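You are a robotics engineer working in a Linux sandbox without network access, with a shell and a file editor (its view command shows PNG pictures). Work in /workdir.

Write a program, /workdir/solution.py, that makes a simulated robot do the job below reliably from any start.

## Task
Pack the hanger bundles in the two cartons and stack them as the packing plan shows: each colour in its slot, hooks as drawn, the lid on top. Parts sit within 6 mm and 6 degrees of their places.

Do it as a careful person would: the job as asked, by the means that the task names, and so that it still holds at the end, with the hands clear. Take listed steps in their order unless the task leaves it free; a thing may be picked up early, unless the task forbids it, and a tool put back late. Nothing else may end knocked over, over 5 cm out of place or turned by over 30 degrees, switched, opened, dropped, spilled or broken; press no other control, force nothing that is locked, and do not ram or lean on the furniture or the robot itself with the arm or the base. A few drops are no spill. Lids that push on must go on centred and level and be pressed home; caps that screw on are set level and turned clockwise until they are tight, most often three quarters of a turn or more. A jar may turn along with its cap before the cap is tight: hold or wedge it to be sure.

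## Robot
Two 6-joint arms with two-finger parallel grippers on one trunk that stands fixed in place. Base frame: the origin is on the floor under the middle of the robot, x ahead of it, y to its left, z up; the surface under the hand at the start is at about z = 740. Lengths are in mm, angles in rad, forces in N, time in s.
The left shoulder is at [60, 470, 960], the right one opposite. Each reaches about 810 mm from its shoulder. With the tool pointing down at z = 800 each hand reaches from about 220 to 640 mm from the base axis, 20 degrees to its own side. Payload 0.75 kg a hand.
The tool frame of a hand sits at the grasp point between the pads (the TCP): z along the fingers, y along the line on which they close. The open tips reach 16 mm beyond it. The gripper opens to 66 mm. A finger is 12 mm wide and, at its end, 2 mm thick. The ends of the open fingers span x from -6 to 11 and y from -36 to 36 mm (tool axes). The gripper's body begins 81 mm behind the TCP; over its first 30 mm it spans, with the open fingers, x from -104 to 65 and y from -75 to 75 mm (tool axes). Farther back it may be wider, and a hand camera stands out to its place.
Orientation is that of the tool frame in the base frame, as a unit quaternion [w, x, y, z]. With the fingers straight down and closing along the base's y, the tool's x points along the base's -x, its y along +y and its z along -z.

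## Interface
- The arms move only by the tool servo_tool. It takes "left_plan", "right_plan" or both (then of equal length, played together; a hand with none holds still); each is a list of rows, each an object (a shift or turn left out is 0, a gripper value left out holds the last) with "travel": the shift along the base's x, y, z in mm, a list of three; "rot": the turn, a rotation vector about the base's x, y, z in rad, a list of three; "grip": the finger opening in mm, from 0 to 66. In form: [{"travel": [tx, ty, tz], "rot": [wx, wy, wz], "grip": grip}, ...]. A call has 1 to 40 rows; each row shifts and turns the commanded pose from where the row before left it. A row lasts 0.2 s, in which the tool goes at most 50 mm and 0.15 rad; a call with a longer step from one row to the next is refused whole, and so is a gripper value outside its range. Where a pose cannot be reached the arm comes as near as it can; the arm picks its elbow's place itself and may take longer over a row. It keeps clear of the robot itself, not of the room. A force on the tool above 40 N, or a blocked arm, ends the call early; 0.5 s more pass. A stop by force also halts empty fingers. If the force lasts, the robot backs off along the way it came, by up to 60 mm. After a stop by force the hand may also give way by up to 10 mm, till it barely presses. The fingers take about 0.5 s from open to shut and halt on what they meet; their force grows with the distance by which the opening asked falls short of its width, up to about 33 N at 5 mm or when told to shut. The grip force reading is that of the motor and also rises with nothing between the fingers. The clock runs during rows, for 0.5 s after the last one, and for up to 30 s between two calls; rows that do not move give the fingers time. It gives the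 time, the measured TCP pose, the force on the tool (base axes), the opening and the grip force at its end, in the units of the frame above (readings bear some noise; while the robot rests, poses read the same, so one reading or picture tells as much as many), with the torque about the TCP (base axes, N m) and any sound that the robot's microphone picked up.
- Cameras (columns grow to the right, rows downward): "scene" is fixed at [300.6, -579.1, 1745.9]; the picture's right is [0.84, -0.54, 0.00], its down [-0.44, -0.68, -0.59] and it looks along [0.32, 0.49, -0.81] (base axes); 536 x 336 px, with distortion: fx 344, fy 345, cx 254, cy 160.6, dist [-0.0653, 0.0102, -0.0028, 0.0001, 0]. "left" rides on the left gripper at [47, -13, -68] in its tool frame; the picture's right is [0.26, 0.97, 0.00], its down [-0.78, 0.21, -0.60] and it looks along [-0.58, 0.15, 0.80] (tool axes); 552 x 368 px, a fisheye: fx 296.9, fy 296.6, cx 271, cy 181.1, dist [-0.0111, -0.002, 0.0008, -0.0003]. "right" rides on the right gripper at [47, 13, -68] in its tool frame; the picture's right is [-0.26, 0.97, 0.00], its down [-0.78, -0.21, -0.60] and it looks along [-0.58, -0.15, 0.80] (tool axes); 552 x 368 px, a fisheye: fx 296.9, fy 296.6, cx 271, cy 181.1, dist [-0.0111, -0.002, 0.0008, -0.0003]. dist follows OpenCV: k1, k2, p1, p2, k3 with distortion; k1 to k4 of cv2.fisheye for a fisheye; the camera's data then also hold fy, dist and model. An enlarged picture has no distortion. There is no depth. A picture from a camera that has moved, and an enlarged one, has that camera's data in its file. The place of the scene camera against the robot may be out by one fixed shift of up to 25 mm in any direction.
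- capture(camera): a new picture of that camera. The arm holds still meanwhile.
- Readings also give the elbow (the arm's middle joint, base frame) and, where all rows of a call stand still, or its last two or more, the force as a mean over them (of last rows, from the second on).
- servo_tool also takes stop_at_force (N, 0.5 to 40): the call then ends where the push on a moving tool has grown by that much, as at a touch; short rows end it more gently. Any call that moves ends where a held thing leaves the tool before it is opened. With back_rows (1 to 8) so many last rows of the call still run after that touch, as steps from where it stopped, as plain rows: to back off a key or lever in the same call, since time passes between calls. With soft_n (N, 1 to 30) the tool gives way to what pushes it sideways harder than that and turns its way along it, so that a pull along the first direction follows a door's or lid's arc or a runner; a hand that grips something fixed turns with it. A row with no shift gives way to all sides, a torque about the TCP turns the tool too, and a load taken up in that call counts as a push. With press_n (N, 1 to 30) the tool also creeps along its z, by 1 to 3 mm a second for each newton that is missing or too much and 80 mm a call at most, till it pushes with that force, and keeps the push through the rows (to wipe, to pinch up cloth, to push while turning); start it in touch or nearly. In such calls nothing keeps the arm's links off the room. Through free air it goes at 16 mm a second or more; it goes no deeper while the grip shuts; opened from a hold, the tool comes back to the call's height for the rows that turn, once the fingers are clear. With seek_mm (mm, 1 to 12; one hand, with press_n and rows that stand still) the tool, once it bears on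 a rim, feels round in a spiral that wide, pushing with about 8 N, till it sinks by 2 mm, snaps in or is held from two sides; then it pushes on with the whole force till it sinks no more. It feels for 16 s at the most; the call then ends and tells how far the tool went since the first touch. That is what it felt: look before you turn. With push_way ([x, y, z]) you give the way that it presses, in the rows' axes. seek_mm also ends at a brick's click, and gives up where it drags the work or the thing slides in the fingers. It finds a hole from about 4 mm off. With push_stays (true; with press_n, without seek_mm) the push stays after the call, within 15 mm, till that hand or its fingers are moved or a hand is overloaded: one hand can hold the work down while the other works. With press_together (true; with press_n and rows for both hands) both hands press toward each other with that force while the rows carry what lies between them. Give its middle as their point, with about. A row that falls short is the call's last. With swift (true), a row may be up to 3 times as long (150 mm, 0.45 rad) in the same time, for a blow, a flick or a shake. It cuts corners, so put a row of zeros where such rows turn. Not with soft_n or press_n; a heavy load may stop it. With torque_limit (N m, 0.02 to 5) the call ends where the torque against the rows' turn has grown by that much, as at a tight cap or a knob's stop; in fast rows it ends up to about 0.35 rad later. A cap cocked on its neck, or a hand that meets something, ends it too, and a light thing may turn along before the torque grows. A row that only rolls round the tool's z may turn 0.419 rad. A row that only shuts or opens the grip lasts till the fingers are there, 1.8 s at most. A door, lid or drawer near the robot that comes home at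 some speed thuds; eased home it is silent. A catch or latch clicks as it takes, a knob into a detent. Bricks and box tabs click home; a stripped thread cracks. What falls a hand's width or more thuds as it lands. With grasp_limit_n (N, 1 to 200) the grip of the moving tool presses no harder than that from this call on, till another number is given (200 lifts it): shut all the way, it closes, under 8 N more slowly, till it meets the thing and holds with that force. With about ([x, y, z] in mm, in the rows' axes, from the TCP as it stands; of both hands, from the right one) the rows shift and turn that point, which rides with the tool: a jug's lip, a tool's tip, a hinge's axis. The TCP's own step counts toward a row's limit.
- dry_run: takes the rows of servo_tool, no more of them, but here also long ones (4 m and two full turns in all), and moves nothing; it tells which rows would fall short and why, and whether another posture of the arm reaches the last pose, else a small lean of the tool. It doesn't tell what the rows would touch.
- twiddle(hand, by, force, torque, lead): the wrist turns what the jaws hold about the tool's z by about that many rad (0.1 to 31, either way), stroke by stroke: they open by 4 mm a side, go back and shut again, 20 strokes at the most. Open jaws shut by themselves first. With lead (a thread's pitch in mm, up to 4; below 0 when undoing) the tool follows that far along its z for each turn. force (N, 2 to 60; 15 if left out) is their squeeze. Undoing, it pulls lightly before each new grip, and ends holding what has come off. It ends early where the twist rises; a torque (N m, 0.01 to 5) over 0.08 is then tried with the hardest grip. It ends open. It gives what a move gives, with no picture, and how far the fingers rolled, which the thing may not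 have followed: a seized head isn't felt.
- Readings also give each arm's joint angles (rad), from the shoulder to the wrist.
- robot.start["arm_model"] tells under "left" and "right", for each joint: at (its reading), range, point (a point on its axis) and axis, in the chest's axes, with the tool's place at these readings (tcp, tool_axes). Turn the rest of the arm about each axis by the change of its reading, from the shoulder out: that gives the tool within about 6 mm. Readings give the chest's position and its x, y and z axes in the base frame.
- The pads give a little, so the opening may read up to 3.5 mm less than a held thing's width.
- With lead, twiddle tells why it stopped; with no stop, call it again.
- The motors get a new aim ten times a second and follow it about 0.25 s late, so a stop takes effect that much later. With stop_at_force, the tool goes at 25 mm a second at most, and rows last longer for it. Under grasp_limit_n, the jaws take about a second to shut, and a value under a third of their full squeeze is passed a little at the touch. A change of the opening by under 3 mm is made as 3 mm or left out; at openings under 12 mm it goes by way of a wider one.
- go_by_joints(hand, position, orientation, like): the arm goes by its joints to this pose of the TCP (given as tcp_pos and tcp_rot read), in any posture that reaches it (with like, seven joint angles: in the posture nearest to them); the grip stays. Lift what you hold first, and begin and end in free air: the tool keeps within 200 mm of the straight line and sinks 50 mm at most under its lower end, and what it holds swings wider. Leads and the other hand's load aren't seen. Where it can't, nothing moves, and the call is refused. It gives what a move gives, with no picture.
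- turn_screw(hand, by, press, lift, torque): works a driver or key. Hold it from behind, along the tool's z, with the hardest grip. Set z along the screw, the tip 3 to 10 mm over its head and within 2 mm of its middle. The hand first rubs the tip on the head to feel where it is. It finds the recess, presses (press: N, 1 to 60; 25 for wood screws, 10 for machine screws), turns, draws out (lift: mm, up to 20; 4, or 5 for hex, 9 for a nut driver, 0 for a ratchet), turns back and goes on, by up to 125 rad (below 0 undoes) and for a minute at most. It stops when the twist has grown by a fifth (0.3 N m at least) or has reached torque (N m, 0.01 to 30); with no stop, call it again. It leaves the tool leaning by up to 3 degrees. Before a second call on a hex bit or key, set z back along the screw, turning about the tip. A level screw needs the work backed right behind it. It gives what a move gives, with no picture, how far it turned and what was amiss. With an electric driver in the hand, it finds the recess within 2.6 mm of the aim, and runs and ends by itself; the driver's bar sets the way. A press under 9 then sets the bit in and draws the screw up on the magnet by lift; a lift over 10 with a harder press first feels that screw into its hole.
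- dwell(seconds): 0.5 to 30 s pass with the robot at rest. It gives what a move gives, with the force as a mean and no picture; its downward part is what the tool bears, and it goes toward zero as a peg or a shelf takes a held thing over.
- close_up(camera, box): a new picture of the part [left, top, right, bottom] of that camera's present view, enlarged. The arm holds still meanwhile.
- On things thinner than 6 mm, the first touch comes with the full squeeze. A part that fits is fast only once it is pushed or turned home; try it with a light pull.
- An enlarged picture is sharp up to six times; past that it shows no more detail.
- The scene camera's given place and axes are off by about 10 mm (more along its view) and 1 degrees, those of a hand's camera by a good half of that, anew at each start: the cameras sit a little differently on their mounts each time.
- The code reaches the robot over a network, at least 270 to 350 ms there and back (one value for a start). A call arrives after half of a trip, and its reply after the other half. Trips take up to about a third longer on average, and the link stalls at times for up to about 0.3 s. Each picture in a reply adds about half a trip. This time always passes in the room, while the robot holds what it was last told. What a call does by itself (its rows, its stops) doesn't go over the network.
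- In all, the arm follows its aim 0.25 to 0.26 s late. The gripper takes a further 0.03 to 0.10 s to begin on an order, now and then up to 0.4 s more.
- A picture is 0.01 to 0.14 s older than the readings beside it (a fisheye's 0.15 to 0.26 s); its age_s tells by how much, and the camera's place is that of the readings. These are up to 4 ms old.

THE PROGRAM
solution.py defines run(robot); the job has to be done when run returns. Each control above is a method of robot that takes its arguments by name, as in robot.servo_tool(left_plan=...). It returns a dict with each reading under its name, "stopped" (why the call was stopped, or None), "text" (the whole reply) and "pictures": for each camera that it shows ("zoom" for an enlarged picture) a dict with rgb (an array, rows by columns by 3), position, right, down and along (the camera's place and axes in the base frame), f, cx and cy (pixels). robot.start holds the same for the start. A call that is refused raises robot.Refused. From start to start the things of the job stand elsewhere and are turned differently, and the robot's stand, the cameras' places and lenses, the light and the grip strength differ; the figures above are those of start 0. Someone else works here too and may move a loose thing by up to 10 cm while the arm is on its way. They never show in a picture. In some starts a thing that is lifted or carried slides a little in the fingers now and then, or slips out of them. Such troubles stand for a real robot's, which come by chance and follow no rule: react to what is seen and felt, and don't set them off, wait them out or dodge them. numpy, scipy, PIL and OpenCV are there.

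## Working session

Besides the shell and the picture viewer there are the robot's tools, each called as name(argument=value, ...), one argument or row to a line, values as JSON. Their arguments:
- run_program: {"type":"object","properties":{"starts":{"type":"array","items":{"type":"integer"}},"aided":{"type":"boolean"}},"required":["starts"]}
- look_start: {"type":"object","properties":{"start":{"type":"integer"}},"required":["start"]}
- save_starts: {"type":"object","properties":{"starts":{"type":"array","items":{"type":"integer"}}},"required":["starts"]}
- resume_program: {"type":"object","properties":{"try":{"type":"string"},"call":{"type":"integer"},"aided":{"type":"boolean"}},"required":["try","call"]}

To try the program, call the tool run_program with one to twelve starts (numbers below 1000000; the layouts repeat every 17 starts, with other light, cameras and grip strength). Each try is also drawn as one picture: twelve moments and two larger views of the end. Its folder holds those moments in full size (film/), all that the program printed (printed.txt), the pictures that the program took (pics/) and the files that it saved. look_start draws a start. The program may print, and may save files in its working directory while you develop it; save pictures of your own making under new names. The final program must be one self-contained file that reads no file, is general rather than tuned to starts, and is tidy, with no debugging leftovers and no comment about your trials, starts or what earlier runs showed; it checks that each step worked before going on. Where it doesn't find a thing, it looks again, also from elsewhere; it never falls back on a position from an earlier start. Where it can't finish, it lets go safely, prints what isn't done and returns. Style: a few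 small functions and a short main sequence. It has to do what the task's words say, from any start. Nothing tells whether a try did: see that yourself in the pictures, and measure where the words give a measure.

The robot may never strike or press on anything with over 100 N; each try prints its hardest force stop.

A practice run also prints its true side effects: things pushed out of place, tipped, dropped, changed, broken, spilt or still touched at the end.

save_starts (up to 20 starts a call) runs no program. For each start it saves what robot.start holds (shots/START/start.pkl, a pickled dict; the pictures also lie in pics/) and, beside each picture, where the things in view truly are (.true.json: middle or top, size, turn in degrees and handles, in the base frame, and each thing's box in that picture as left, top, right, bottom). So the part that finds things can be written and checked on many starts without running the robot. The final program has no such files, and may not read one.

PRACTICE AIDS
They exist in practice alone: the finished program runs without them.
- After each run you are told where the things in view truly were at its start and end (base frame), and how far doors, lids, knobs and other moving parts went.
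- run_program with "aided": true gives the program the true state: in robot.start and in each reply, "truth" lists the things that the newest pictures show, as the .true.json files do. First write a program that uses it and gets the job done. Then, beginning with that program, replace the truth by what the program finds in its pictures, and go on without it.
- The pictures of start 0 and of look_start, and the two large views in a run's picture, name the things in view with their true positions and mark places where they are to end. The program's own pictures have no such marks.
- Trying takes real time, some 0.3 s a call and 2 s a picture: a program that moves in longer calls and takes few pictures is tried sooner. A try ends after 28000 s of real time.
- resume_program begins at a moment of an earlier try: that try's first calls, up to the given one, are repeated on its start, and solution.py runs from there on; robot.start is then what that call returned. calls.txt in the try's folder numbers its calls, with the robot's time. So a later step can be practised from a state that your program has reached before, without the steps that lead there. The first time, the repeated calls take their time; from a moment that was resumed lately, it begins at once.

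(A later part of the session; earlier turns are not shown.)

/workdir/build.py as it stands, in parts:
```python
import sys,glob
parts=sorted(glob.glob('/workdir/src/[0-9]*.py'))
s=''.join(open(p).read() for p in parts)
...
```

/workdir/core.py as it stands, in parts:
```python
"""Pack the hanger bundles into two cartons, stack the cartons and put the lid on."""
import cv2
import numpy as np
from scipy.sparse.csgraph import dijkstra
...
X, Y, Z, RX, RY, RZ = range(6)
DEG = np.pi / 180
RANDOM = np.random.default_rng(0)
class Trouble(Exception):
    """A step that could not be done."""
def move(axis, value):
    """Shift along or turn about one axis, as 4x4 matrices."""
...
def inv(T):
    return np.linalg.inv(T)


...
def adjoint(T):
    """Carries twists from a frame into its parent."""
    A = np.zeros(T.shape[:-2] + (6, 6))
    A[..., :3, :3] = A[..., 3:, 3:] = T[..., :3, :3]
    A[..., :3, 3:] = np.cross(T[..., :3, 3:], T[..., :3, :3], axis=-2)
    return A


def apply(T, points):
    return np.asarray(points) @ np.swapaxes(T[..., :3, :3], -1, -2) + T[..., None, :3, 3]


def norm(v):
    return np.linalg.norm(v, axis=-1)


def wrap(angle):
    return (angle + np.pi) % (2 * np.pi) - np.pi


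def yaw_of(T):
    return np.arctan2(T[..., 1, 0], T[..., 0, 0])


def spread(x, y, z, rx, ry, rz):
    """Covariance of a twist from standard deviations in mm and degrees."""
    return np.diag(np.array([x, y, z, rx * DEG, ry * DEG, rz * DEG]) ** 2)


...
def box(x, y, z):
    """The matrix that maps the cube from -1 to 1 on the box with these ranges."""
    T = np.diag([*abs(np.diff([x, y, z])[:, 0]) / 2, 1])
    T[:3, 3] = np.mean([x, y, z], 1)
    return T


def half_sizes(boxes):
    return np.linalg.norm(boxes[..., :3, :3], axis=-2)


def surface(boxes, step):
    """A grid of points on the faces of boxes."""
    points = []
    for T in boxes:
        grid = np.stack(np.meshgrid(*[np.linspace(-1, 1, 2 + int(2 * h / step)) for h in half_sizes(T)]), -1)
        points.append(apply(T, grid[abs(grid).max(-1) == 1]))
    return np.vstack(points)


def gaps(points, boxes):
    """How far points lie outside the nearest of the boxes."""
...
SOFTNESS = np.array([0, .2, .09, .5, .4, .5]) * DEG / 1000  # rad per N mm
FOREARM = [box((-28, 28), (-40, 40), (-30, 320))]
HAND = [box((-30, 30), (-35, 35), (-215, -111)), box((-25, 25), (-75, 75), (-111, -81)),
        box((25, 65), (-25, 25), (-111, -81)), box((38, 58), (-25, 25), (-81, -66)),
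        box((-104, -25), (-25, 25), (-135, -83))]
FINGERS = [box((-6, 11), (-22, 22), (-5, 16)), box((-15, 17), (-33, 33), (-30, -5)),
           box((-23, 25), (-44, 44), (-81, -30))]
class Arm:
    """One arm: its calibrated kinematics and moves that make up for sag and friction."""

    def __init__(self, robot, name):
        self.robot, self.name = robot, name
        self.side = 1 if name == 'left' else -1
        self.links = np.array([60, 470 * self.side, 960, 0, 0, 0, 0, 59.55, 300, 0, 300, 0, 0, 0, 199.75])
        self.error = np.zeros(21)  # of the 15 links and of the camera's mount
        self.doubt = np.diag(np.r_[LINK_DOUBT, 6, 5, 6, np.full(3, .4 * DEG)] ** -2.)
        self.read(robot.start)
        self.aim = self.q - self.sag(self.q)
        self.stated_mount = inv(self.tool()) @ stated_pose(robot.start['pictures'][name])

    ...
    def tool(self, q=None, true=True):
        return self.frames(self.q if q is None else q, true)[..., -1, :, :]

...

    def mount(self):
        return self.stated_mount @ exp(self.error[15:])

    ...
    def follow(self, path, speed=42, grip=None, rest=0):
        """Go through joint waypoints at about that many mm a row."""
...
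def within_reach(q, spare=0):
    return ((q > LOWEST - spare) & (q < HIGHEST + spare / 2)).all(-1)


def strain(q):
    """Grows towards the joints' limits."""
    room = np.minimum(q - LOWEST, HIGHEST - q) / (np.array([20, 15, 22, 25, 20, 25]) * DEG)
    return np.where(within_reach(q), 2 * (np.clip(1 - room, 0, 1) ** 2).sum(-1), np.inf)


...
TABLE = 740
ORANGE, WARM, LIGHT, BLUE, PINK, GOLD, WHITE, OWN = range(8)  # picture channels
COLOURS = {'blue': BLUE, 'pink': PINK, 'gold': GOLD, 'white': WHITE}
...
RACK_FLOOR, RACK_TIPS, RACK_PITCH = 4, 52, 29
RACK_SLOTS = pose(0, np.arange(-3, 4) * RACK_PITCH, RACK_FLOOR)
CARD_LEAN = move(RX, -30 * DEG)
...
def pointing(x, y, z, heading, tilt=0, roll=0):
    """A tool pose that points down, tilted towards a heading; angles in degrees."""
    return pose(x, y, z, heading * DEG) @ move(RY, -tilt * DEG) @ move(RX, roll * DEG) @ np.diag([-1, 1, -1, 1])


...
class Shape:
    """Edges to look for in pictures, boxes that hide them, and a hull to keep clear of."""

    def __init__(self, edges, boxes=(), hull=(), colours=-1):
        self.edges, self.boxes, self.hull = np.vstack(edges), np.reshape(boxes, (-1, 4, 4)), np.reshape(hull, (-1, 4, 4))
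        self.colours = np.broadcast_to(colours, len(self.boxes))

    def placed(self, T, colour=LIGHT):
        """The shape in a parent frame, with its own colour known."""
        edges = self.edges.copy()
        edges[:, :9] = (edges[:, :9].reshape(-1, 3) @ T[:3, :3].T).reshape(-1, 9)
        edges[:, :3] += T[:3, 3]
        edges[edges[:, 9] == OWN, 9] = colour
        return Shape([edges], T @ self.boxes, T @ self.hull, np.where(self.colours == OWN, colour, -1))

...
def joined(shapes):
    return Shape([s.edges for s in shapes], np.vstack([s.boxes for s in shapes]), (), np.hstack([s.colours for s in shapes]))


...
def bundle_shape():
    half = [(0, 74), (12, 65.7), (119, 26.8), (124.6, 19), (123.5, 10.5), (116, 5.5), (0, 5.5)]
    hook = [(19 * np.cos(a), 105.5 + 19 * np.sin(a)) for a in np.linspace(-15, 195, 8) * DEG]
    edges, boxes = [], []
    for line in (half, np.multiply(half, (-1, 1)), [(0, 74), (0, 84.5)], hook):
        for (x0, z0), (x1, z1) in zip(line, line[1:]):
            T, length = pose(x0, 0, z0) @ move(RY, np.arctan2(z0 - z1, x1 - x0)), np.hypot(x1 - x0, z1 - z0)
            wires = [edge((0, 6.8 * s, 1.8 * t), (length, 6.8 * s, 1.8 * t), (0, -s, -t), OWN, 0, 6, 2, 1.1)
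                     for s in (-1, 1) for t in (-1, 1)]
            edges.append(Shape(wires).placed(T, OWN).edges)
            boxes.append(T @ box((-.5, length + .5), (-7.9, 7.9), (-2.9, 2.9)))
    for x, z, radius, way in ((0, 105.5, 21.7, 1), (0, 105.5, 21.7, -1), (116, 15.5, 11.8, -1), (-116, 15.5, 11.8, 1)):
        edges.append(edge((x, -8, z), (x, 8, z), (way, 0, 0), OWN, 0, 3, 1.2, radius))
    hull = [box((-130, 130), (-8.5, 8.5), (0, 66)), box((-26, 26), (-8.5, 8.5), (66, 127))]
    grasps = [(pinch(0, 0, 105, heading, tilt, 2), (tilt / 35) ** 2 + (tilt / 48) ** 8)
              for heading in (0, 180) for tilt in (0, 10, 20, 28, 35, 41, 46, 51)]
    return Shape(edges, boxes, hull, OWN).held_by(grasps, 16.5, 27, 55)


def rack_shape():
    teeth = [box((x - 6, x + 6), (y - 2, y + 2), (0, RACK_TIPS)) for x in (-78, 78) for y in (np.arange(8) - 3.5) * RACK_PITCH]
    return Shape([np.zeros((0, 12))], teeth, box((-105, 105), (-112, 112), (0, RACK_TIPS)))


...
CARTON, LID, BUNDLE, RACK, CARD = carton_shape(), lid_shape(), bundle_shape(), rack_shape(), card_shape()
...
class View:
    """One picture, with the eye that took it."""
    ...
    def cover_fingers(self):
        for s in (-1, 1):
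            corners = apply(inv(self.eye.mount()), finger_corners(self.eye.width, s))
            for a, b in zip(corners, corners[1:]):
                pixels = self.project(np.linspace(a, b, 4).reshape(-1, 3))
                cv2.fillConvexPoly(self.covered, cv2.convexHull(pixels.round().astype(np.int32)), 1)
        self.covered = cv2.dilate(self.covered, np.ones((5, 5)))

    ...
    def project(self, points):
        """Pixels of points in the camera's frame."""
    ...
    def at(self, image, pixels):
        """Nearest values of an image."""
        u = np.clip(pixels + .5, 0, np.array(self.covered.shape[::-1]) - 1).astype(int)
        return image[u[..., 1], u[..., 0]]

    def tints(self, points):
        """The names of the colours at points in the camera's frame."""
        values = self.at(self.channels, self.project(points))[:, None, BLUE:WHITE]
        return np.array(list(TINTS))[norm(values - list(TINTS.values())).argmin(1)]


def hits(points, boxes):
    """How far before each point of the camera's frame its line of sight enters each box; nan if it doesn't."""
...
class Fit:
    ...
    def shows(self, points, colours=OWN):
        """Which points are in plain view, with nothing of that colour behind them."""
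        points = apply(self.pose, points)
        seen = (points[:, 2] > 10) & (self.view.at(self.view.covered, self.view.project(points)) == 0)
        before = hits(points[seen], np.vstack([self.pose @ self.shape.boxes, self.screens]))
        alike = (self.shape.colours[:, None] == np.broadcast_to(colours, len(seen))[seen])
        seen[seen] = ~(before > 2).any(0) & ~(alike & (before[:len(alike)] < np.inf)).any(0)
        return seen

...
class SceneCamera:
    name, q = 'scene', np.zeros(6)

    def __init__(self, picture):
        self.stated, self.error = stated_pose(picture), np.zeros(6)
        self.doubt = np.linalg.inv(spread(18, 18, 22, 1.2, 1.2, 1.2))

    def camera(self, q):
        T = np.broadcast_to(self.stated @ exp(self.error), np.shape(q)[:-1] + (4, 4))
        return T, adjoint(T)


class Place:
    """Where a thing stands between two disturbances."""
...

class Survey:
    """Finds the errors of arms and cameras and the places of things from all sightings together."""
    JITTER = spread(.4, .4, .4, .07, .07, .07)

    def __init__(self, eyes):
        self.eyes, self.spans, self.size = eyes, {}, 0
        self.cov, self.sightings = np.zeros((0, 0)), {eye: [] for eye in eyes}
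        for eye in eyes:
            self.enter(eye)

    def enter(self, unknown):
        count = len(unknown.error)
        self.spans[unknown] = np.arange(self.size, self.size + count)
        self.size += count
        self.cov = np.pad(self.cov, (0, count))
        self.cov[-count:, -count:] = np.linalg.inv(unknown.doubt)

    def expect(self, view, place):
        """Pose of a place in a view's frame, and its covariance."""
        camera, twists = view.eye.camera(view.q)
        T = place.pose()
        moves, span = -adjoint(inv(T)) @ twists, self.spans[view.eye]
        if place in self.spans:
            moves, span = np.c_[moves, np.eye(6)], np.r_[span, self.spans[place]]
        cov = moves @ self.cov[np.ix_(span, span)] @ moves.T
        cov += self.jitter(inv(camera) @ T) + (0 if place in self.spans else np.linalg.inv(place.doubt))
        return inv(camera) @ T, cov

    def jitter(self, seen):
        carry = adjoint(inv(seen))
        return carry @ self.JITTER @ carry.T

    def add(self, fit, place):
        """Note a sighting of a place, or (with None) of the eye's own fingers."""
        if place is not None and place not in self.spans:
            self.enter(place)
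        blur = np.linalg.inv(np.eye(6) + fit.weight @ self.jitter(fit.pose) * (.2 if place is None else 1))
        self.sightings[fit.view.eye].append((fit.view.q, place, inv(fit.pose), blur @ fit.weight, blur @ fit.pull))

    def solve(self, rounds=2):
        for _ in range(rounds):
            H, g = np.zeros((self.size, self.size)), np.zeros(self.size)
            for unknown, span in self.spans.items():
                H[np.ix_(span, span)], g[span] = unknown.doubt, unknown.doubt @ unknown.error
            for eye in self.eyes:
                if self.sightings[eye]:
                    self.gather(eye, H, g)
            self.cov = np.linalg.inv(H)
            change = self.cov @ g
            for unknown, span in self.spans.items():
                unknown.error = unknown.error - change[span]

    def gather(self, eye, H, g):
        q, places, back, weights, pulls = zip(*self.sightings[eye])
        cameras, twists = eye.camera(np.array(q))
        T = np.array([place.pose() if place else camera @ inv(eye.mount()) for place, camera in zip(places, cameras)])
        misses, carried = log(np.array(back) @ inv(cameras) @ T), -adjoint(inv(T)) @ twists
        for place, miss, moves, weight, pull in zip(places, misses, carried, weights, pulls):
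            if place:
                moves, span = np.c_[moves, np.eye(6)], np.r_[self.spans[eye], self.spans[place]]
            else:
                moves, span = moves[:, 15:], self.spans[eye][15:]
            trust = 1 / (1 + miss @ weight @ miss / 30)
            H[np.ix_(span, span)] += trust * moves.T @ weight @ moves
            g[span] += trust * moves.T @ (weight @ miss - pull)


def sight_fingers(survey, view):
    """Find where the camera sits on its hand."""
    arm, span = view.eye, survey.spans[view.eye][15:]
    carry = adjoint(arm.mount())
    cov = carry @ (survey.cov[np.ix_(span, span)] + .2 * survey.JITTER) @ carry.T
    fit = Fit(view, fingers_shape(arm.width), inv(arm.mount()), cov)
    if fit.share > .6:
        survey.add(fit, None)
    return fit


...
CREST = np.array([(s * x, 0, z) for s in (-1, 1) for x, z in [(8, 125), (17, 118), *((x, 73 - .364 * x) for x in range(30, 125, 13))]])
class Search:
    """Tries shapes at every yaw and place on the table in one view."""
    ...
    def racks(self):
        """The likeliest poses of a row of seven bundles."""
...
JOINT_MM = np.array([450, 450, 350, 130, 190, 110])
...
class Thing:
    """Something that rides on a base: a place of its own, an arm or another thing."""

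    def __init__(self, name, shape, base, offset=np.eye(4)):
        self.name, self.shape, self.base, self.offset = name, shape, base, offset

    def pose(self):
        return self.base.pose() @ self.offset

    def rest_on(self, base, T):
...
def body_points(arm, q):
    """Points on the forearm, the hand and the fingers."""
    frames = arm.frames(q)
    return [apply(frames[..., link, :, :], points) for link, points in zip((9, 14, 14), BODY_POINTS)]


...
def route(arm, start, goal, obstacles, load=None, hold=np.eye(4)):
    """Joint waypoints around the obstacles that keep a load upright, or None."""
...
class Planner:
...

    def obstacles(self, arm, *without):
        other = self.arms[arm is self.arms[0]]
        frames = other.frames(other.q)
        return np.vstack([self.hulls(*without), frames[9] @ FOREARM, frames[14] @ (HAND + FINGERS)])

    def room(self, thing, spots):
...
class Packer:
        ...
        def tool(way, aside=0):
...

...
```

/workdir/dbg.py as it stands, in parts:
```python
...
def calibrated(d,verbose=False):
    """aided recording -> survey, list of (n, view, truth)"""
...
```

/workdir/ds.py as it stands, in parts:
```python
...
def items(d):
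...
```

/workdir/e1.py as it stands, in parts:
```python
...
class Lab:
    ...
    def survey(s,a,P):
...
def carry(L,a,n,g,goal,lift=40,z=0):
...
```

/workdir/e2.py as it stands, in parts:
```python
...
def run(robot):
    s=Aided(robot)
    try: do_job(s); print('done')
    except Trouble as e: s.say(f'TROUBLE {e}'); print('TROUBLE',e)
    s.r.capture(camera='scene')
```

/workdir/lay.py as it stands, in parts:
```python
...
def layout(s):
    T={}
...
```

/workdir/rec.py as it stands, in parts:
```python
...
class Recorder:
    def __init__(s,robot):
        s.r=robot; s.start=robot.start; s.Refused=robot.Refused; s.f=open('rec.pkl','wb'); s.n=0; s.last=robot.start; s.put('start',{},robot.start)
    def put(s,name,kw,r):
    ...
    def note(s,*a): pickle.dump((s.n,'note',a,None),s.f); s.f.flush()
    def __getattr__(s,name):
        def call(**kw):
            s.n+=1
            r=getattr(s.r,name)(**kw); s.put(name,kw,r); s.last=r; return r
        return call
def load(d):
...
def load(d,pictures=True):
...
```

```bash
cd /workdir; export OMP_NUM_THREADS=1; cat > src/65_reading.py <<'EOF'


# ------------------------------------------------------------------- reading

TURNS = (0, np.pi)
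ARC = pose(0, 0, 84.5) @ move(RY, -35 * DEG)  # where a hook's closed side joins its neck


class Mark:
    """Points on a thing whose colours are votes on a question."""

    def __init__(self, thing, points, question=None, meanings=None, avoid=(), behind=()):
        self.thing, self.points, self.question, self.meanings = thing, points, question, meanings
        self.avoid, self.behind = np.reshape(avoid, (-1, 4, 4)), np.reshape(behind, (-1, 4, 4))

    def centre(self):
        return apply(self.thing.pose(), self.points).mean(0)

    def plain(self, camera, screens):
        """Those of the points, in a camera's frame, that nothing hides or mimics."""
        T = inv(camera) @ self.thing.pose()
        points = apply(T, self.points)
        points = points[np.isnan(hits(points, T @ self.avoid)).all(0)]
        if len(self.behind):
            points = points[(hits(points, T @ self.behind) < 0).any(0)]
        return points[~(hits(points, inv(camera) @ screens) > 2).any(0)] if len(points) else points


def grid(xs, ys, zs):
    return np.stack(np.meshgrid(xs, ys, zs), -1).reshape(-1, 3)


def band_marks(carton, other):
    """On which side a carton has its band, and which carton has the yellow one."""
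    for turn in TURNS:
        points = apply(move(RZ, turn), grid(range(-110, 111, 20), -91, (80, 95)))
        yield Mark(carton, points, carton, {'yellow': turn, 'green': turn, 'gold': np.pi - turn})
        yield Mark(carton, points, 'yellow', {'yellow': carton, 'green': other})


def plan_marks(card):
    """The band and the seven colours of each tier, and which way the hooks are drawn."""
    rows = 36 + 30.2 * np.arange(7)[::-1]
    for tier, x in enumerate((-158, -9.5)):
        strip = grid(x + np.array([-39, -36, 88, 91]), 0, (16, 20, 24, 28))
        yield Mark(card, apply(CARD_LEAN, strip), ('band', tier), {c: c for c in ('yellow', 'green')})
        for slot, z in enumerate(rows):
            drawing = grid(x + np.arange(-15, 16, 5), 0, (z + 4, z + 7))
            yield Mark(card, apply(CARD_LEAN, drawing), (tier, slot), {c: c for c in COLOURS})
        for turn in TURNS:
            hooks = grid(x + np.cos(turn) * np.array([2.8, 4]), 0, rows + 17.3)
            yield Mark(card, apply(CARD_LEAN, hooks), 'hooks', dict.fromkeys(('blue', 'pink', 'gold'), turn))


def hook_marks(rack, bundles):
    """On which side each hook is closed: there its colour shows, on the open side what lies behind."""
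    sides = [(bundle, turn, bundle.offset @ move(RZ, turn) @ ARC) for bundle in bundles for turn in TURNS]
    for bundle, turn, T in sides:
        avoid = [other @ box((0, 22), (-10, 10), (-4.5, 4.5)) for _, _, other in sides if other is not T]
        avoid += [b.offset @ grown(part, 1.2) for b in bundles if b.colour == bundle.colour for part in BUNDLE.boxes]
        behind = [b.offset @ grown(part, -1) for b in bundles if b.colour != 'white' for part in BUNDLE.boxes]
        meanings = {colour: turn if colour == bundle.colour else np.pi - turn for colour in COLOURS}
        yield Mark(rack, apply(T, grid((8, 11, 14, 17), (-6, -3, 0, 3, 6), 0)), bundle, meanings, avoid,
                   behind if bundle.colour == 'white' else ())


def leader(votes, lead=12):
    """The answer that has a clear lead, or None."""
    (first, most), (_, second) = (votes.most_common(2) + [(None, 0)] * 2)[:2]
    return first if most >= lead + 1.5 * second else None
EOF
cat > src/70_scene.py <<'EOF'


# --------------------------------------------------------------------- scene

AREAS = [surface([box((230, 950), ys, (TABLE, 900))], 2000) for ys in ((-620, 150), (-150, 620))]
UNKNOWN = box((200, 1000), (-650, 650), (TABLE, 900))
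JUST_FOUND = spread(50, 50, .4, .05, .05, 6)
RESTING = spread(2, 2, .4, .1, .1, .8)
JUST_PUT = spread(3, 3, 3, 1.3, 1.3, 1.2)


class Eyes(Planner):
    """Moves the cameras and keeps the known things and the calibration up to date from each picture."""

    def __init__(self, robot):
        super().__init__([Arm(robot, name) for name in ('left', 'right')])
        self.robot, self.camera = robot, SceneCamera(robot.start['pictures']['scene'])
        self.overview = View(robot.start['pictures']['scene'], self.camera)
        self.survey, self.marks, self.votes = Survey(self.arms + [self.camera]), [], defaultdict(Counter)

    def travel(self, arm, T, load=None, **options):
        goal = arm.solve(T)
        held = (load.shape, load.offset) if load else ()
        path = route(arm, arm.q, goal, self.obstacles(arm, load), *held) if within_reach(goal, 2 * DEG) else None
        if path is None:
            raise Trouble(f'no way for the {arm.name} arm')
        arm.follow(path, **options)

    def park(self, *arms):
        for arm in arms:
            T = pointing(270, 540 * arm.side, 1100, 0)
            if norm((arm.tool() - T)[:3, 3]) > 30:
                self.travel(arm, T, grip=66)

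    def aim(self, arm, point, distance, marks=()):
        """Bring a hand's camera to a new view of a point that shows much of the marks; False if there is none."""
        around, spin = RANDOM.uniform(-np.pi, np.pi, (2, 4000))
        cameras = (pose(*point, around) @ move(RY, np.arccos(RANDOM.uniform(.35, 1, 4000)))
                   @ move(Z, distance * RANDOM.uniform(.8, 1.2, 4000)) @ move(RX, np.pi) @ move(RZ, spin) @ move(RX, -.17))
        q = arm.solve(cameras @ inv(arm.mount()))
        costs = strain(q) + abs(norm((q - arm.q) * JOINT_MM) - 350) / 500
        best = np.argsort(costs)[:min(200, np.isfinite(costs).sum())]
        best = best[gaps(np.hstack(body_points(arm, q[best])), self.obstacles(arm)).min(-1, initial=999) > 50][:80]
        screens = self.screens(arm)
        for i in sorted(best, key=lambda i: costs[i] - sum(len(m.plain(cameras[i], screens)) ** .5 for m in marks))[:3]:
            path = route(arm, arm.q, q[i], self.obstacles(arm))
            if path is not None:
                arm.follow(path, grip=66, rest=1)
                return True
        return False

    def screens(self, eye, *without):
        """Boxes that may hide things from an eye."""
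        return np.vstack([arm.boxes() for arm in self.arms if arm is not eye] + [
            thing.pose() @ thing.shape.boxes for thing in self.things if thing not in without])

    def look(self, arm):
        view = View(self.robot.capture(camera=arm.name)['pictures'][arm.name], arm)
        if arm.width > 60:
            sight_fingers(self.survey, view)
        view.cover_fingers()
        return self.study(view)

    def zoom(self, points):
        pixels = self.overview.project(apply(inv(self.overview.pose()), points))
        size = np.array(self.overview.covered.shape[::-1]) - 1
        corners = [*np.clip(pixels.min(0), 0, size - 40), *np.clip(pixels.max(0), 40, size)]
        reply = self.robot.close_up(camera='scene', box=[float(value) for value in corners])
        return self.study(View(reply['pictures']['zoom'], self.camera))

    def study(self, view):
        for thing in self.things:
            if isinstance(thing.base, Place) and (thing.shape is not RACK or self.marks):
                self.sight(view, thing)
        return view

    def sight(self, view, thing, narrow=1, sure=0):
        """Look for a thing where it is expected and, if it is there, learn from it."""
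        parts = [part for part in self.things if part.base is thing and thing.shape is RACK]
        shape = joined([thing.model()] + [part.model(part.offset) for part in parts])
        guess, cov = self.survey.expect(view, thing.base)
        fit = Fit(view, shape, guess, cov * narrow, inv(view.pose()) @ self.screens(view.eye, thing, *parts))
        if fit.share < thing.shape.trust + sure or fit.count < 25 + 1000 * sure:
            thing.misses += len(fit.edges) > 150
            return False
        self.survey.add(fit, thing.base)
        thing.misses = 0
        self.read(view, thing, view.pose() @ fit.pose)
        return True

    def read(self, view, thing, T):
        """Count the votes of the marks on a thing that the view shows at that pose."""
        camera, screens = thing.pose() @ inv(T) @ view.pose(), self.screens(view.eye)
        for mark in self.marks:
            if mark.thing is thing:
                points = mark.plain(camera, screens)
                tints = view.tints(points[view.covers(points) == 0])
                self.votes[mark.question].update(mark.meanings[tint] for tint in tints if tint in mark.meanings)


class Scene(Eyes):
    """Finds the things and measures them."""

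    def __init__(self, robot):
        super().__init__(robot)
        self.cartons, self.racks = ([Thing(name, shape) for _ in range(2)] for name, shape in (('carton', CARTON), ('rack', RACK)))
        self.lid, self.card = Thing('lid', LID), Thing('packing plan', CARD)
        self.missing = [*self.cartons, self.lid, self.card, *self.racks]
        self.marks = [*band_marks(*self.cartons), *band_marks(*self.cartons[::-1]), *plan_marks(self.card)]
        self.views_taken = Counter()

    def hulls(self, *without):
        return np.vstack([super().hulls(*without), [UNKNOWN][:len(self.missing)] or np.zeros((0, 4, 4))])

    def explore(self):
        """Look around until all things are found and read and the arms are calibrated."""
        for _ in range(4):
            self.drop_missed()
            if self.missing:
                self.park(*self.arms)
                for area in AREAS:
                    self.discover(self.zoom(area))
            for arm in self.arms:
                for _ in range(14):
                    if wishes := self.wishes(arm):
                        self.park(self.other(arm))
                        self.inspect(arm, *wishes[RANDOM.integers(len(wishes))])
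            if not self.missing and not self.unread():
                return
        raise Trouble(f'cannot make out the {(self.missing or [self.unread()[0].thing])[0].name}')

    def unread(self):
        return [mark for mark in self.marks if mark.thing in self.things and leader(self.votes[mark.question]) is None]

    def wishes(self, arm):
        """Points on an arm's side that its camera should see, with the distance and the marks there."""
        wishes, unread = [], self.unread()
        if self.views_taken[arm] < 10:
            wishes += [(thing.centre(), 400) for thing in self.things if thing.shape in (CARTON, LID)]
        if self.views_taken[arm] >= 4:
            wishes += [(mark.centre(), 210 if mark.thing.shape is RACK else 400, [m for m in unread if m.thing is mark.thing])
                       for mark in unread]
        if self.missing:
            wishes.append((RANDOM.uniform([300, 0, 800], [850, 450, 800]) * [1, arm.side, 1], 420))
        return [wish for wish in wishes if wish[0][1] * arm.side > -170]

    def inspect(self, arm, *wish):
        if self.aim(arm, *wish):
            self.discover(self.look(arm))
            self.views_taken[arm] += 1
            self.drop_missed()

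    def drop_missed(self):
        """Give up the places of things that were twice not seen there."""
        for thing in [thing for thing in self.things if thing.misses >= 2]:
            self.lose(thing)

    def lose(self, thing):
        if thing.shape is RACK:
            self.marks = [mark for mark in self.marks if mark.thing is not thing]
        self.things = [other for other in self.things if thing is not other and not (thing.shape is RACK and other.base is thing)]
        self.missing.append(thing)

    def discover(self, view):
        search = Search(view) if self.missing else None
        for thing in list(self.missing):
            places = search.racks() if thing.shape is RACK else search.places(thing.shape)
            free = (T for T in places if all(norm((T - other.pose())[:2, 3]) > 150 for other in self.things))
            if any(self.try_place(view, thing, T) for T in islice(free, 3)):
                self.missing.remove(thing)

    def try_place(self, view, thing, T):
        """Take a missing thing to stand at a pose, if the view bears that out."""
        before = thing.base, thing.offset, self.things
        if thing.base and thing.shape is not CARD and np.cos(yaw_of(T) - yaw_of(thing.pose())) < 0:
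            T = T @ move(RZ, np.pi)
        thing.base, thing.offset = Place(T, JUST_FOUND), np.eye(4)
        bundles = self.bundles_in(view, thing) if thing.shape is RACK else []
        self.things = self.things + [thing] + bundles
        if len(bundles) == 7 * (thing.shape is RACK) and self.sight(view, thing, .04, .1):
            self.marks += hook_marks(thing, bundles)
            return True
        thing.base, thing.offset, self.things = before
        return False

    def bundles_in(self, view, rack):
        """The bundles whose colours the view plainly shows in the slots of a rack."""
        bundles = []
        for slot in RACK_SLOTS:
            points = Mark(rack, apply(slot, CREST)).plain(view.pose(), self.screens(view.eye))
            colour = leader(Counter(view.tints(points[view.covers(points) == 0])), 5)
            if colour in COLOURS:
                bundles.append(Thing(f'{colour} bundle', BUNDLE, rack, slot, str(colour)))
        return bundles
EOF
python3 - <<'EOF'
import re
def sub(p,a,b,n=1):
    s=open(p).read(); assert a in s,(p,a); open(p,'w').write(s.replace(a,b,n))
sub('src/10_geometry.py','import cv2\n','from collections import Counter, defaultdict\nfrom itertools import islice\n\nimport cv2\n')
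sub('src/10_geometry.py','def surface(','''def grown(boxes, margin):
    return boxes * np.append(1 + margin / half_sizes(boxes), 1)


def surface(''')
sub('src/20_arm.py','FOREARM = [','UPPER_ARM = [box((-35, 75), (-45, 45), (-30, 330))]\nFOREARM = [')
sub('src/20_arm.py','''    def mount(self):''','''    def boxes(self):
        frames = self.frames(self.q)
        return np.vstack([frames[6] @ UPPER_ARM, frames[9] @ FOREARM, frames[14] @ (HAND + FINGERS)])

    def mount(self):''')
sub('src/30_shapes.py','''    def __init__(self, edges, boxes=(), hull=(), colours=-1):
''','''    def __init__(self, edges, boxes=(), hull=(), colours=-1, trust=.65):
        self.trust = trust  # the share of the edges that a view must show
''')
sub('src/30_shapes.py','return Shape(edges, boxes, hull, OWN).held_by','return Shape(edges, boxes, hull, OWN, .35).held_by')
sub('src/30_shapes.py','teeth, box((-105, 105), (-112, 112), (0, RACK_TIPS)))','teeth, box((-105, 105), (-112, 112), (0, RACK_TIPS)), trust=.33)')
sub('src/40_vision.py','''    def tints(self''','''    def covers(self, points):
        """Which points of the camera's frame are outside the picture or behind the fingers."""
        return (points[:, 2] < 10) | (self.at(self.covered, self.project(points)) > 0)

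    def tints(self''')
sub('src/40_vision.py','seen = (points[:, 2] > 10) & (self.view.at(self.view.covered, self.view.project(points)) == 0)','seen = ~self.view.covers(points)')
sub('src/70_scene.py','points[view.covers(points) == 0]','points[~view.covers(points)]',5)
s=open('src/50_survey.py').read()
a=s.index('class Survey:'); b=s.index('    def gather(')
s=s[:a]+'''class Survey:
    """Finds the errors of arms and cameras and the places of things from all sightings together."""

    def __init__(self, eyes):
        self.sightings = {eye: [] for eye in eyes}
        self.solve()

    def expect(self, view, place):
        """Pose of a place in a view's frame, and its covariance."""
        camera, twists = view.eye.camera(view.q)
        T = place.pose()
        moves, span = -adjoint(inv(T)) @ twists, self.spans[view.eye]
        if place in self.spans:
            moves, span = np.c_[moves, np.eye(6)], np.r_[span, self.spans[place]]
        cov = moves @ self.cov[np.ix_(span, span)] @ moves.T
        cov += carried(inv(T) @ camera, view.eye.jitter) + (0 if place in self.spans else inv(place.doubt))
        return inv(camera) @ T, cov

    def add(self, fit, place):
        """Note a sighting of a place, or (with None) of the eye's own fingers."""
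        jitter = carried(inv(fit.pose), fit.view.eye.jitter) * (.2 if place is None else 1)
        scale = min(1, 150 / fit.count)
        blur = scale * inv(np.eye(6) + scale * fit.weight @ jitter)
        self.sightings[fit.view.eye].append((fit.view.q, place, inv(fit.pose), blur @ fit.weight, blur @ fit.pull))
        self.solve()

    def forget(self, place):
        for sightings in self.sightings.values():
            sightings[:] = [sighting for sighting in sightings if sighting[1] is not place]

    def solve(self):
        places = (sighting[1] for sightings in self.sightings.values() for sighting in sightings if sighting[1])
        unknowns = list(dict.fromkeys([*self.sightings, *places]))
        ends = np.cumsum([len(unknown.error) for unknown in unknowns])
        self.spans = {unknown: np.arange(end - len(unknown.error), end) for unknown, end in zip(unknowns, ends)}
        for _ in range(2):
            H, g = np.zeros((ends[-1], ends[-1])), np.zeros(ends[-1])
            for unknown, span in self.spans.items():
                H[np.ix_(span, span)], g[span] = unknown.doubt, unknown.doubt @ unknown.error
            for eye in self.sightings:
                if self.sightings[eye]:
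                    self.gather(eye, H, g)
            self.cov = inv(H)
            for unknown, span in self.spans.items():
                unknown.error = unknown.error - self.cov[span] @ g

'''+s[b:]
s=s.replace("misses, carried = log","misses, slopes = log").replace("zip(places, misses, carried,","zip(places, misses, slopes,")
s=s.replace("""    carry = adjoint(arm.mount())
    cov = carry @ (survey.cov[np.ix_(span, span)] + .2 * survey.JITTER) @ carry.T
""","""    cov = carried(arm.mount(), survey.cov[np.ix_(span, span)] + .2 * arm.jitter)
""").replace("        survey.add(fit, None)\n    return fit\n","        survey.add(fit, None)\n")
s=s.replace("    name, q = 'scene', np.zeros(6)\n","    name, q, jitter = 'scene', np.zeros(6), spread(.4, .4, 2.5, .01, .01, .03)\n")
open('src/50_survey.py','w').write(s)
sub('src/20_arm.py','''friction."""

    def __init__''','''friction."""
    jitter = spread(.4, .4, .4, .07, .07, .07)  # of its camera from one move to the next

    def __init__''')
sub('src/10_geometry.py','def apply(','''def carried(T, cov):
    """The covariance of a twist, carried from a frame into its parent."""
    return adjoint(T) @ cov @ adjoint(T).T


def apply(''')
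sub('src/60_planning.py','''    def __init__(self, name, shape, base, offset=np.eye(4)):
        self.name, self.shape, self.base, self.offset = name, shape, base, offset

    def pose(self):
        return self.base.pose() @ self.offset
''','''    def __init__(self, name, shape, base=None, offset=np.eye(4), colour=None):
        self.name, self.shape, self.base, self.offset, self.colour, self.misses = name, shape, base, offset, colour, 0

    def pose(self):
        return self.base.pose() @ self.offset

    def centre(self):
        return (self.pose() @ self.shape.hull[0])[:3, 3]

    def model(self, T=np.eye(4)):
        return self.shape.placed(T, COLOURS.get(self.colour))
''')
sub('src/60_planning.py','''    def obstacles(self, arm, *without):
        other = self.arms[arm is self.arms[0]]
        frames = other.frames(other.q)
        return np.vstack([self.hulls(*without), frames[9] @ FOREARM, frames[14] @ (HAND + FINGERS)])
''','''    def other(self, arm):
        return self.arms[arm is self.arms[0]]

    def obstacles(self, arm, *without):
        return np.vstack([self.hulls(*without), self.other(arm).boxes()])
''')
sub('src/60_planning.py','COLOURS.get(self.colour))','COLOURS.get(self.colour, LIGHT))')
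EOF
cat > e5.py <<'EOF'
import sys; sys.path.insert(0,'/workdir')
exec(open('/workdir/devlog.py').read())
def run(robot):
    s=Logged(robot)
    try: s.explore()
    except Trouble as e: s.say(f'TROUBLE {e}'); print('TROUBLE',e)
    s.report()
EOF
cat > devlog.py <<'EOF'
import time,traceback
from rec import Recorder
from lay import layout
import os
np.set_printoptions(precision=1,suppress=True,linewidth=190)
def tpose(t): return pose(t['centre'][0],t['centre'][1],t['centre'][2]-t['size'][2]/2,t['yaw']*DEG)
def xyz(T): return np.r_[T[:3,3],Rotation.from_matrix(T[:3,:3]).as_euler('ZYX',degrees=True)]
def tw(v): return np.r_[v[:3],v[3:]/DEG]
_Fit=Fit
class Fit(_Fit):
    last=None
    def __init__(s,*a,**k): _Fit.__init__(s,*a,**k); Fit.last=s
class Logged(Scene):
    def __init__(s,robot):
        s.r=Recorder(robot); s.f=open('log.txt','w'); s.o=''; s.clock=0; s.t0=time.process_time(); Scene.__init__(s,s.r)
    def say(s,t):
        s.clock=s.r.clock; print(f"{s.r.n:3d} {s.clock:4.0f}",t,file=s.f,flush=True)
    def sight(s,view,thing,*a):
        ok=Scene.sight(s,view,thing,*a); f=Fit.last
        if f.count or a: s.o+=f" {'+' if ok else '-'}{thing.name[:4]} {f.share:.2f}/{f.count}"
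        if a: s.say(f'    try {thing.name} {xyz(thing.pose())[:4]} {s.o}'); s.o=''
        return ok
    def study(s,view):
        s.o=''; Scene.study(s,view); s.say(f'   {view.eye.name}{s.o}'); s.o=''; a=view.eye; hand=a in s.arms
        s.r.note('view',s.tag,a.name,view.pose(),hand and a.tool(),hand and a.mount(),hand and a.width,None,[(t.name,t.pose()) for t in s.things]); return view
    tag='survey'
    def lose(s,t): s.say(f'!!! lose {t.name}'); Scene.lose(s,t)
    def report(s):
        L=layout(int(os.getcwd().split('start')[-1])%17); o=[]
        for t in s.things:
            if t.shape in(CARD,RACK): continue
            c=apply(t.pose(),[(0,0,{BUNDLE:63.5,CARTON:76,LID:25}[t.shape])])[0]; u=min(L,key=lambda u:norm(np.array(u['centre'])-c)); e=np.array(u['centre'])-c
            v=s.votes[t]; turn=leader(v); dy=wrap(u['yaw']*DEG-yaw_of(t.pose())-(turn or 0))/DEG
            if norm(e)>20 and t.colour=='white': e*=0; u=dict(name='white'); dy=wrap(-np.pi/2-yaw_of(t.pose())-(turn or 0))/DEG*(abs(wrap(-np.pi/2-yaw_of(t.pose())-(turn or 0)))>1)
            bad=(t.shape is not LID and (turn is None or abs(dy)>3)) or norm(e)>4 or (t.colour and t.colour not in u['name']) or (t is leader(s.votes['yellow']) and 'yellow' not in u['name'])
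            s.say(f"{'BAD ' if bad else ''}{t.name} {e} {dy:.1f} {sorted(v.values())[::-1]}"); o.append((norm(e),bad))
        s.say(str({k:(leader(v),sorted(v.values())[::-1]) for k,v in s.votes.items() if not isinstance(k,Thing) and k!='yellow'}))
        s.say(f"SURVEY views {list(s.views_taken.values())} worst {max(e for e,b in o):.1f} bad {sum(bool(b) for e,b in o)} cpu {time.process_time()-s.t0:.0f}")
EOF
python3 - <<'EOF'
s=open('/workdir/rec.py').read()
s=s.replace("s.last=robot.start;","s.last=robot.start; s.clock=0;").replace("s.last=r; return r","s.last=r; s.clock=r.get('clock',s.clock); return r")
open('/workdir/rec.py','w').write(s)
EOF
python3 build.py e5.py; python3 -c "
import core"; sed -n 1,40p src/50_survey.py | head -30
```

```text
# ------------------------------------------------- calibration and placement

class SceneCamera:
    name, q, jitter = 'scene', np.zeros(6), spread(.4, .4, 2.5, .01, .01, .03)

    def __init__(self, picture):
        self.stated, self.error = stated_pose(picture), np.zeros(6)
        self.doubt = np.linalg.inv(spread(18, 18, 22, 1.2, 1.2, 1.2))

    def camera(self, q):
        T = np.broadcast_to(self.stated @ exp(self.error), np.shape(q)[:-1] + (4, 4))
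        return T, adjoint(T)


class Place:
    """Where a thing stands between two disturbances."""

    def __init__(self, T, cov):
        self.first, self.doubt, self.error = T, np.linalg.inv(cov), np.zeros(6)

    def pose(self):
        return self.first @ exp(self.error)


class Survey:
    """Finds the errors of arms and cameras and the places of things from all sightings together."""

    def __init__(self, eyes):
```

```bash
cd /workdir && ls && wc -l src/*.py && cat build.py && cat e5.py && cat devlog.py
```

```text
__pycache__
base_dev.py
build.py
core.py
dbg.py
dev.py
devlog.py
ds.py
e1.py
e2.py
e3.py
e4.py
e5.py
finger.pkl
fit0.py
lay.py
montage.py
offline.py
ov.py
pics
rec.py
runs
shots
solution.py
src
src_ctx3
start0
t1.py
t10.py
t11.py
t12.py
t13.py
t14.py
t15.py
t16.py
t17.py
t18.py
t19.py
t2.py
t20.py
t21.py
t22.py
t23.py
t24.py
t25.py
t26.py
t27.py
t28.py
t29.py
t3.py
t30.py
t31.py
t32.py
t33.py
t34.py
t4.py
t5.py
t6.py
t7.py
t8.py
t9.py
v
  139 src/10_geometry.py
  170 src/20_arm.py
  152 src/30_shapes.py
  162 src/40_vision.py
   94 src/50_survey.py
   59 src/55_finding.py
  232 src/60_planning.py
   70 src/65_reading.py
  194 src/70_scene.py
  112 src/80_job.py
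 1384 total
import sys,glob
parts=sorted(glob.glob('/workdir/src/[0-9]*.py'))
s=''.join(open(p).read() for p in parts)
open('/workdir/core.py','w').write(s)
for t in sys.argv[1:]: s+='\n\n'+open(t).read()
open('/workdir/solution.py','w').write(s)
import sys; sys.path.insert(0,'/workdir')
exec(open('/workdir/devlog.py').read())
def run(robot):
    s=Logged(robot)
    try: s.explore()
    except Trouble as e: s.say(f'TROUBLE {e}'); print('TROUBLE',e)
    s.report()
import time,traceback
from rec import Recorder
from lay import layout
import os
np.set_printoptions(precision=1,suppress=True,linewidth=190)
def tpose(t): return pose(t['centre'][0],t['centre'][1],t['centre'][2]-t['size'][2]/2,t['yaw']*DEG)
def xyz(T): return np.r_[T[:3,3],Rotation.from_matrix(T[:3,:3]).as_euler('ZYX',degrees=True)]
def tw(v): return np.r_[v[:3],v[3:]/DEG]
_Fit=Fit
class Fit(_Fit):
    last=None
    def __init__(s,*a,**k): _Fit.__init__(s,*a,**k); Fit.last=s
class Logged(Scene):
    def __init__(s,robot):
        s.r=Recorder(robot); s.f=open('log.txt','w'); s.o=''; s.clock=0; s.t0=time.process_time(); Scene.__init__(s,s.r)
    def say(s,t):
        s.clock=s.r.clock; print(f"{s.r.n:3d} {s.clock:4.0f}",t,file=s.f,flush=True)
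    def sight(s,view,thing,*a):
        ok=Scene.sight(s,view,thing,*a); f=Fit.last
        if f.count or a: s.o+=f" {'+' if ok else '-'}{thing.name[:4]} {f.share:.2f}/{f.count}"
        if a: s.say(f'    try {thing.name} {xyz(thing.pose())[:4]} {s.o}'); s.o=''
        return ok
    def study(s,view):
        s.o=''; Scene.study(s,view); s.say(f'   {view.eye.name}{s.o}'); s.o=''; a=view.eye; hand=a in s.arms
        s.r.note('view',s.tag,a.name,view.pose(),hand and a.tool(),hand and a.mount(),hand and a.width,None,[(t.name,t.pose()) for t in s.things]); return view
    tag='survey'
    def lose(s,t): s.say(f'!!! lose {t.name}'); Scene.lose(s,t)
    def report(s):
        L=layout(int(os.getcwd().split('start')[-1])%17); o=[]
        for t in s.things:
            if t.shape in(CARD,RACK): continue
            c=apply(t.pose(),[(0,0,{BUNDLE:63.5,CARTON:76,LID:25}[t.shape])])[0]; u=min(L,key=lambda u:norm(np.array(u['centre'])-c)); e=np.array(u['centre'])-c
            v=s.votes[t]; turn=leader(v); dy=wrap(u['yaw']*DEG-yaw_of(t.pose())-(turn or 0))/DEG
            if norm(e)>20 and t.colour=='white': e*=0; u=dict(name='white'); dy=wrap(-np.pi/2-yaw_of(t.pose())-(turn or 0))/DEG*(abs(wrap(-np.pi/2-yaw_of(t.pose())-(turn or 0)))>1)
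            bad=(t.shape is not LID and (turn is None or abs(dy)>3)) or norm(e)>4 or (t.colour and t.colour not in u['name']) or (t is leader(s.votes['yellow']) and 'yellow' not in u['name'])
            s.say(f"{'BAD ' if bad else ''}{t.name} {e} {dy:.1f} {sorted(v.values())[::-1]}"); o.append((norm(e),bad))
        s.say(str({k:(leader(v),sorted(v.values())[::-1]) for k,v in s.votes.items() if not isinstance(k,Thing) and k!='yellow'}))
        s.say(f"SURVEY views {list(s.views_taken.values())} worst {max(e for e,b in o):.1f} bad {sum(bool(b) for e,b in o)} cpu {time.process_time()-s.t0:.0f}")
```

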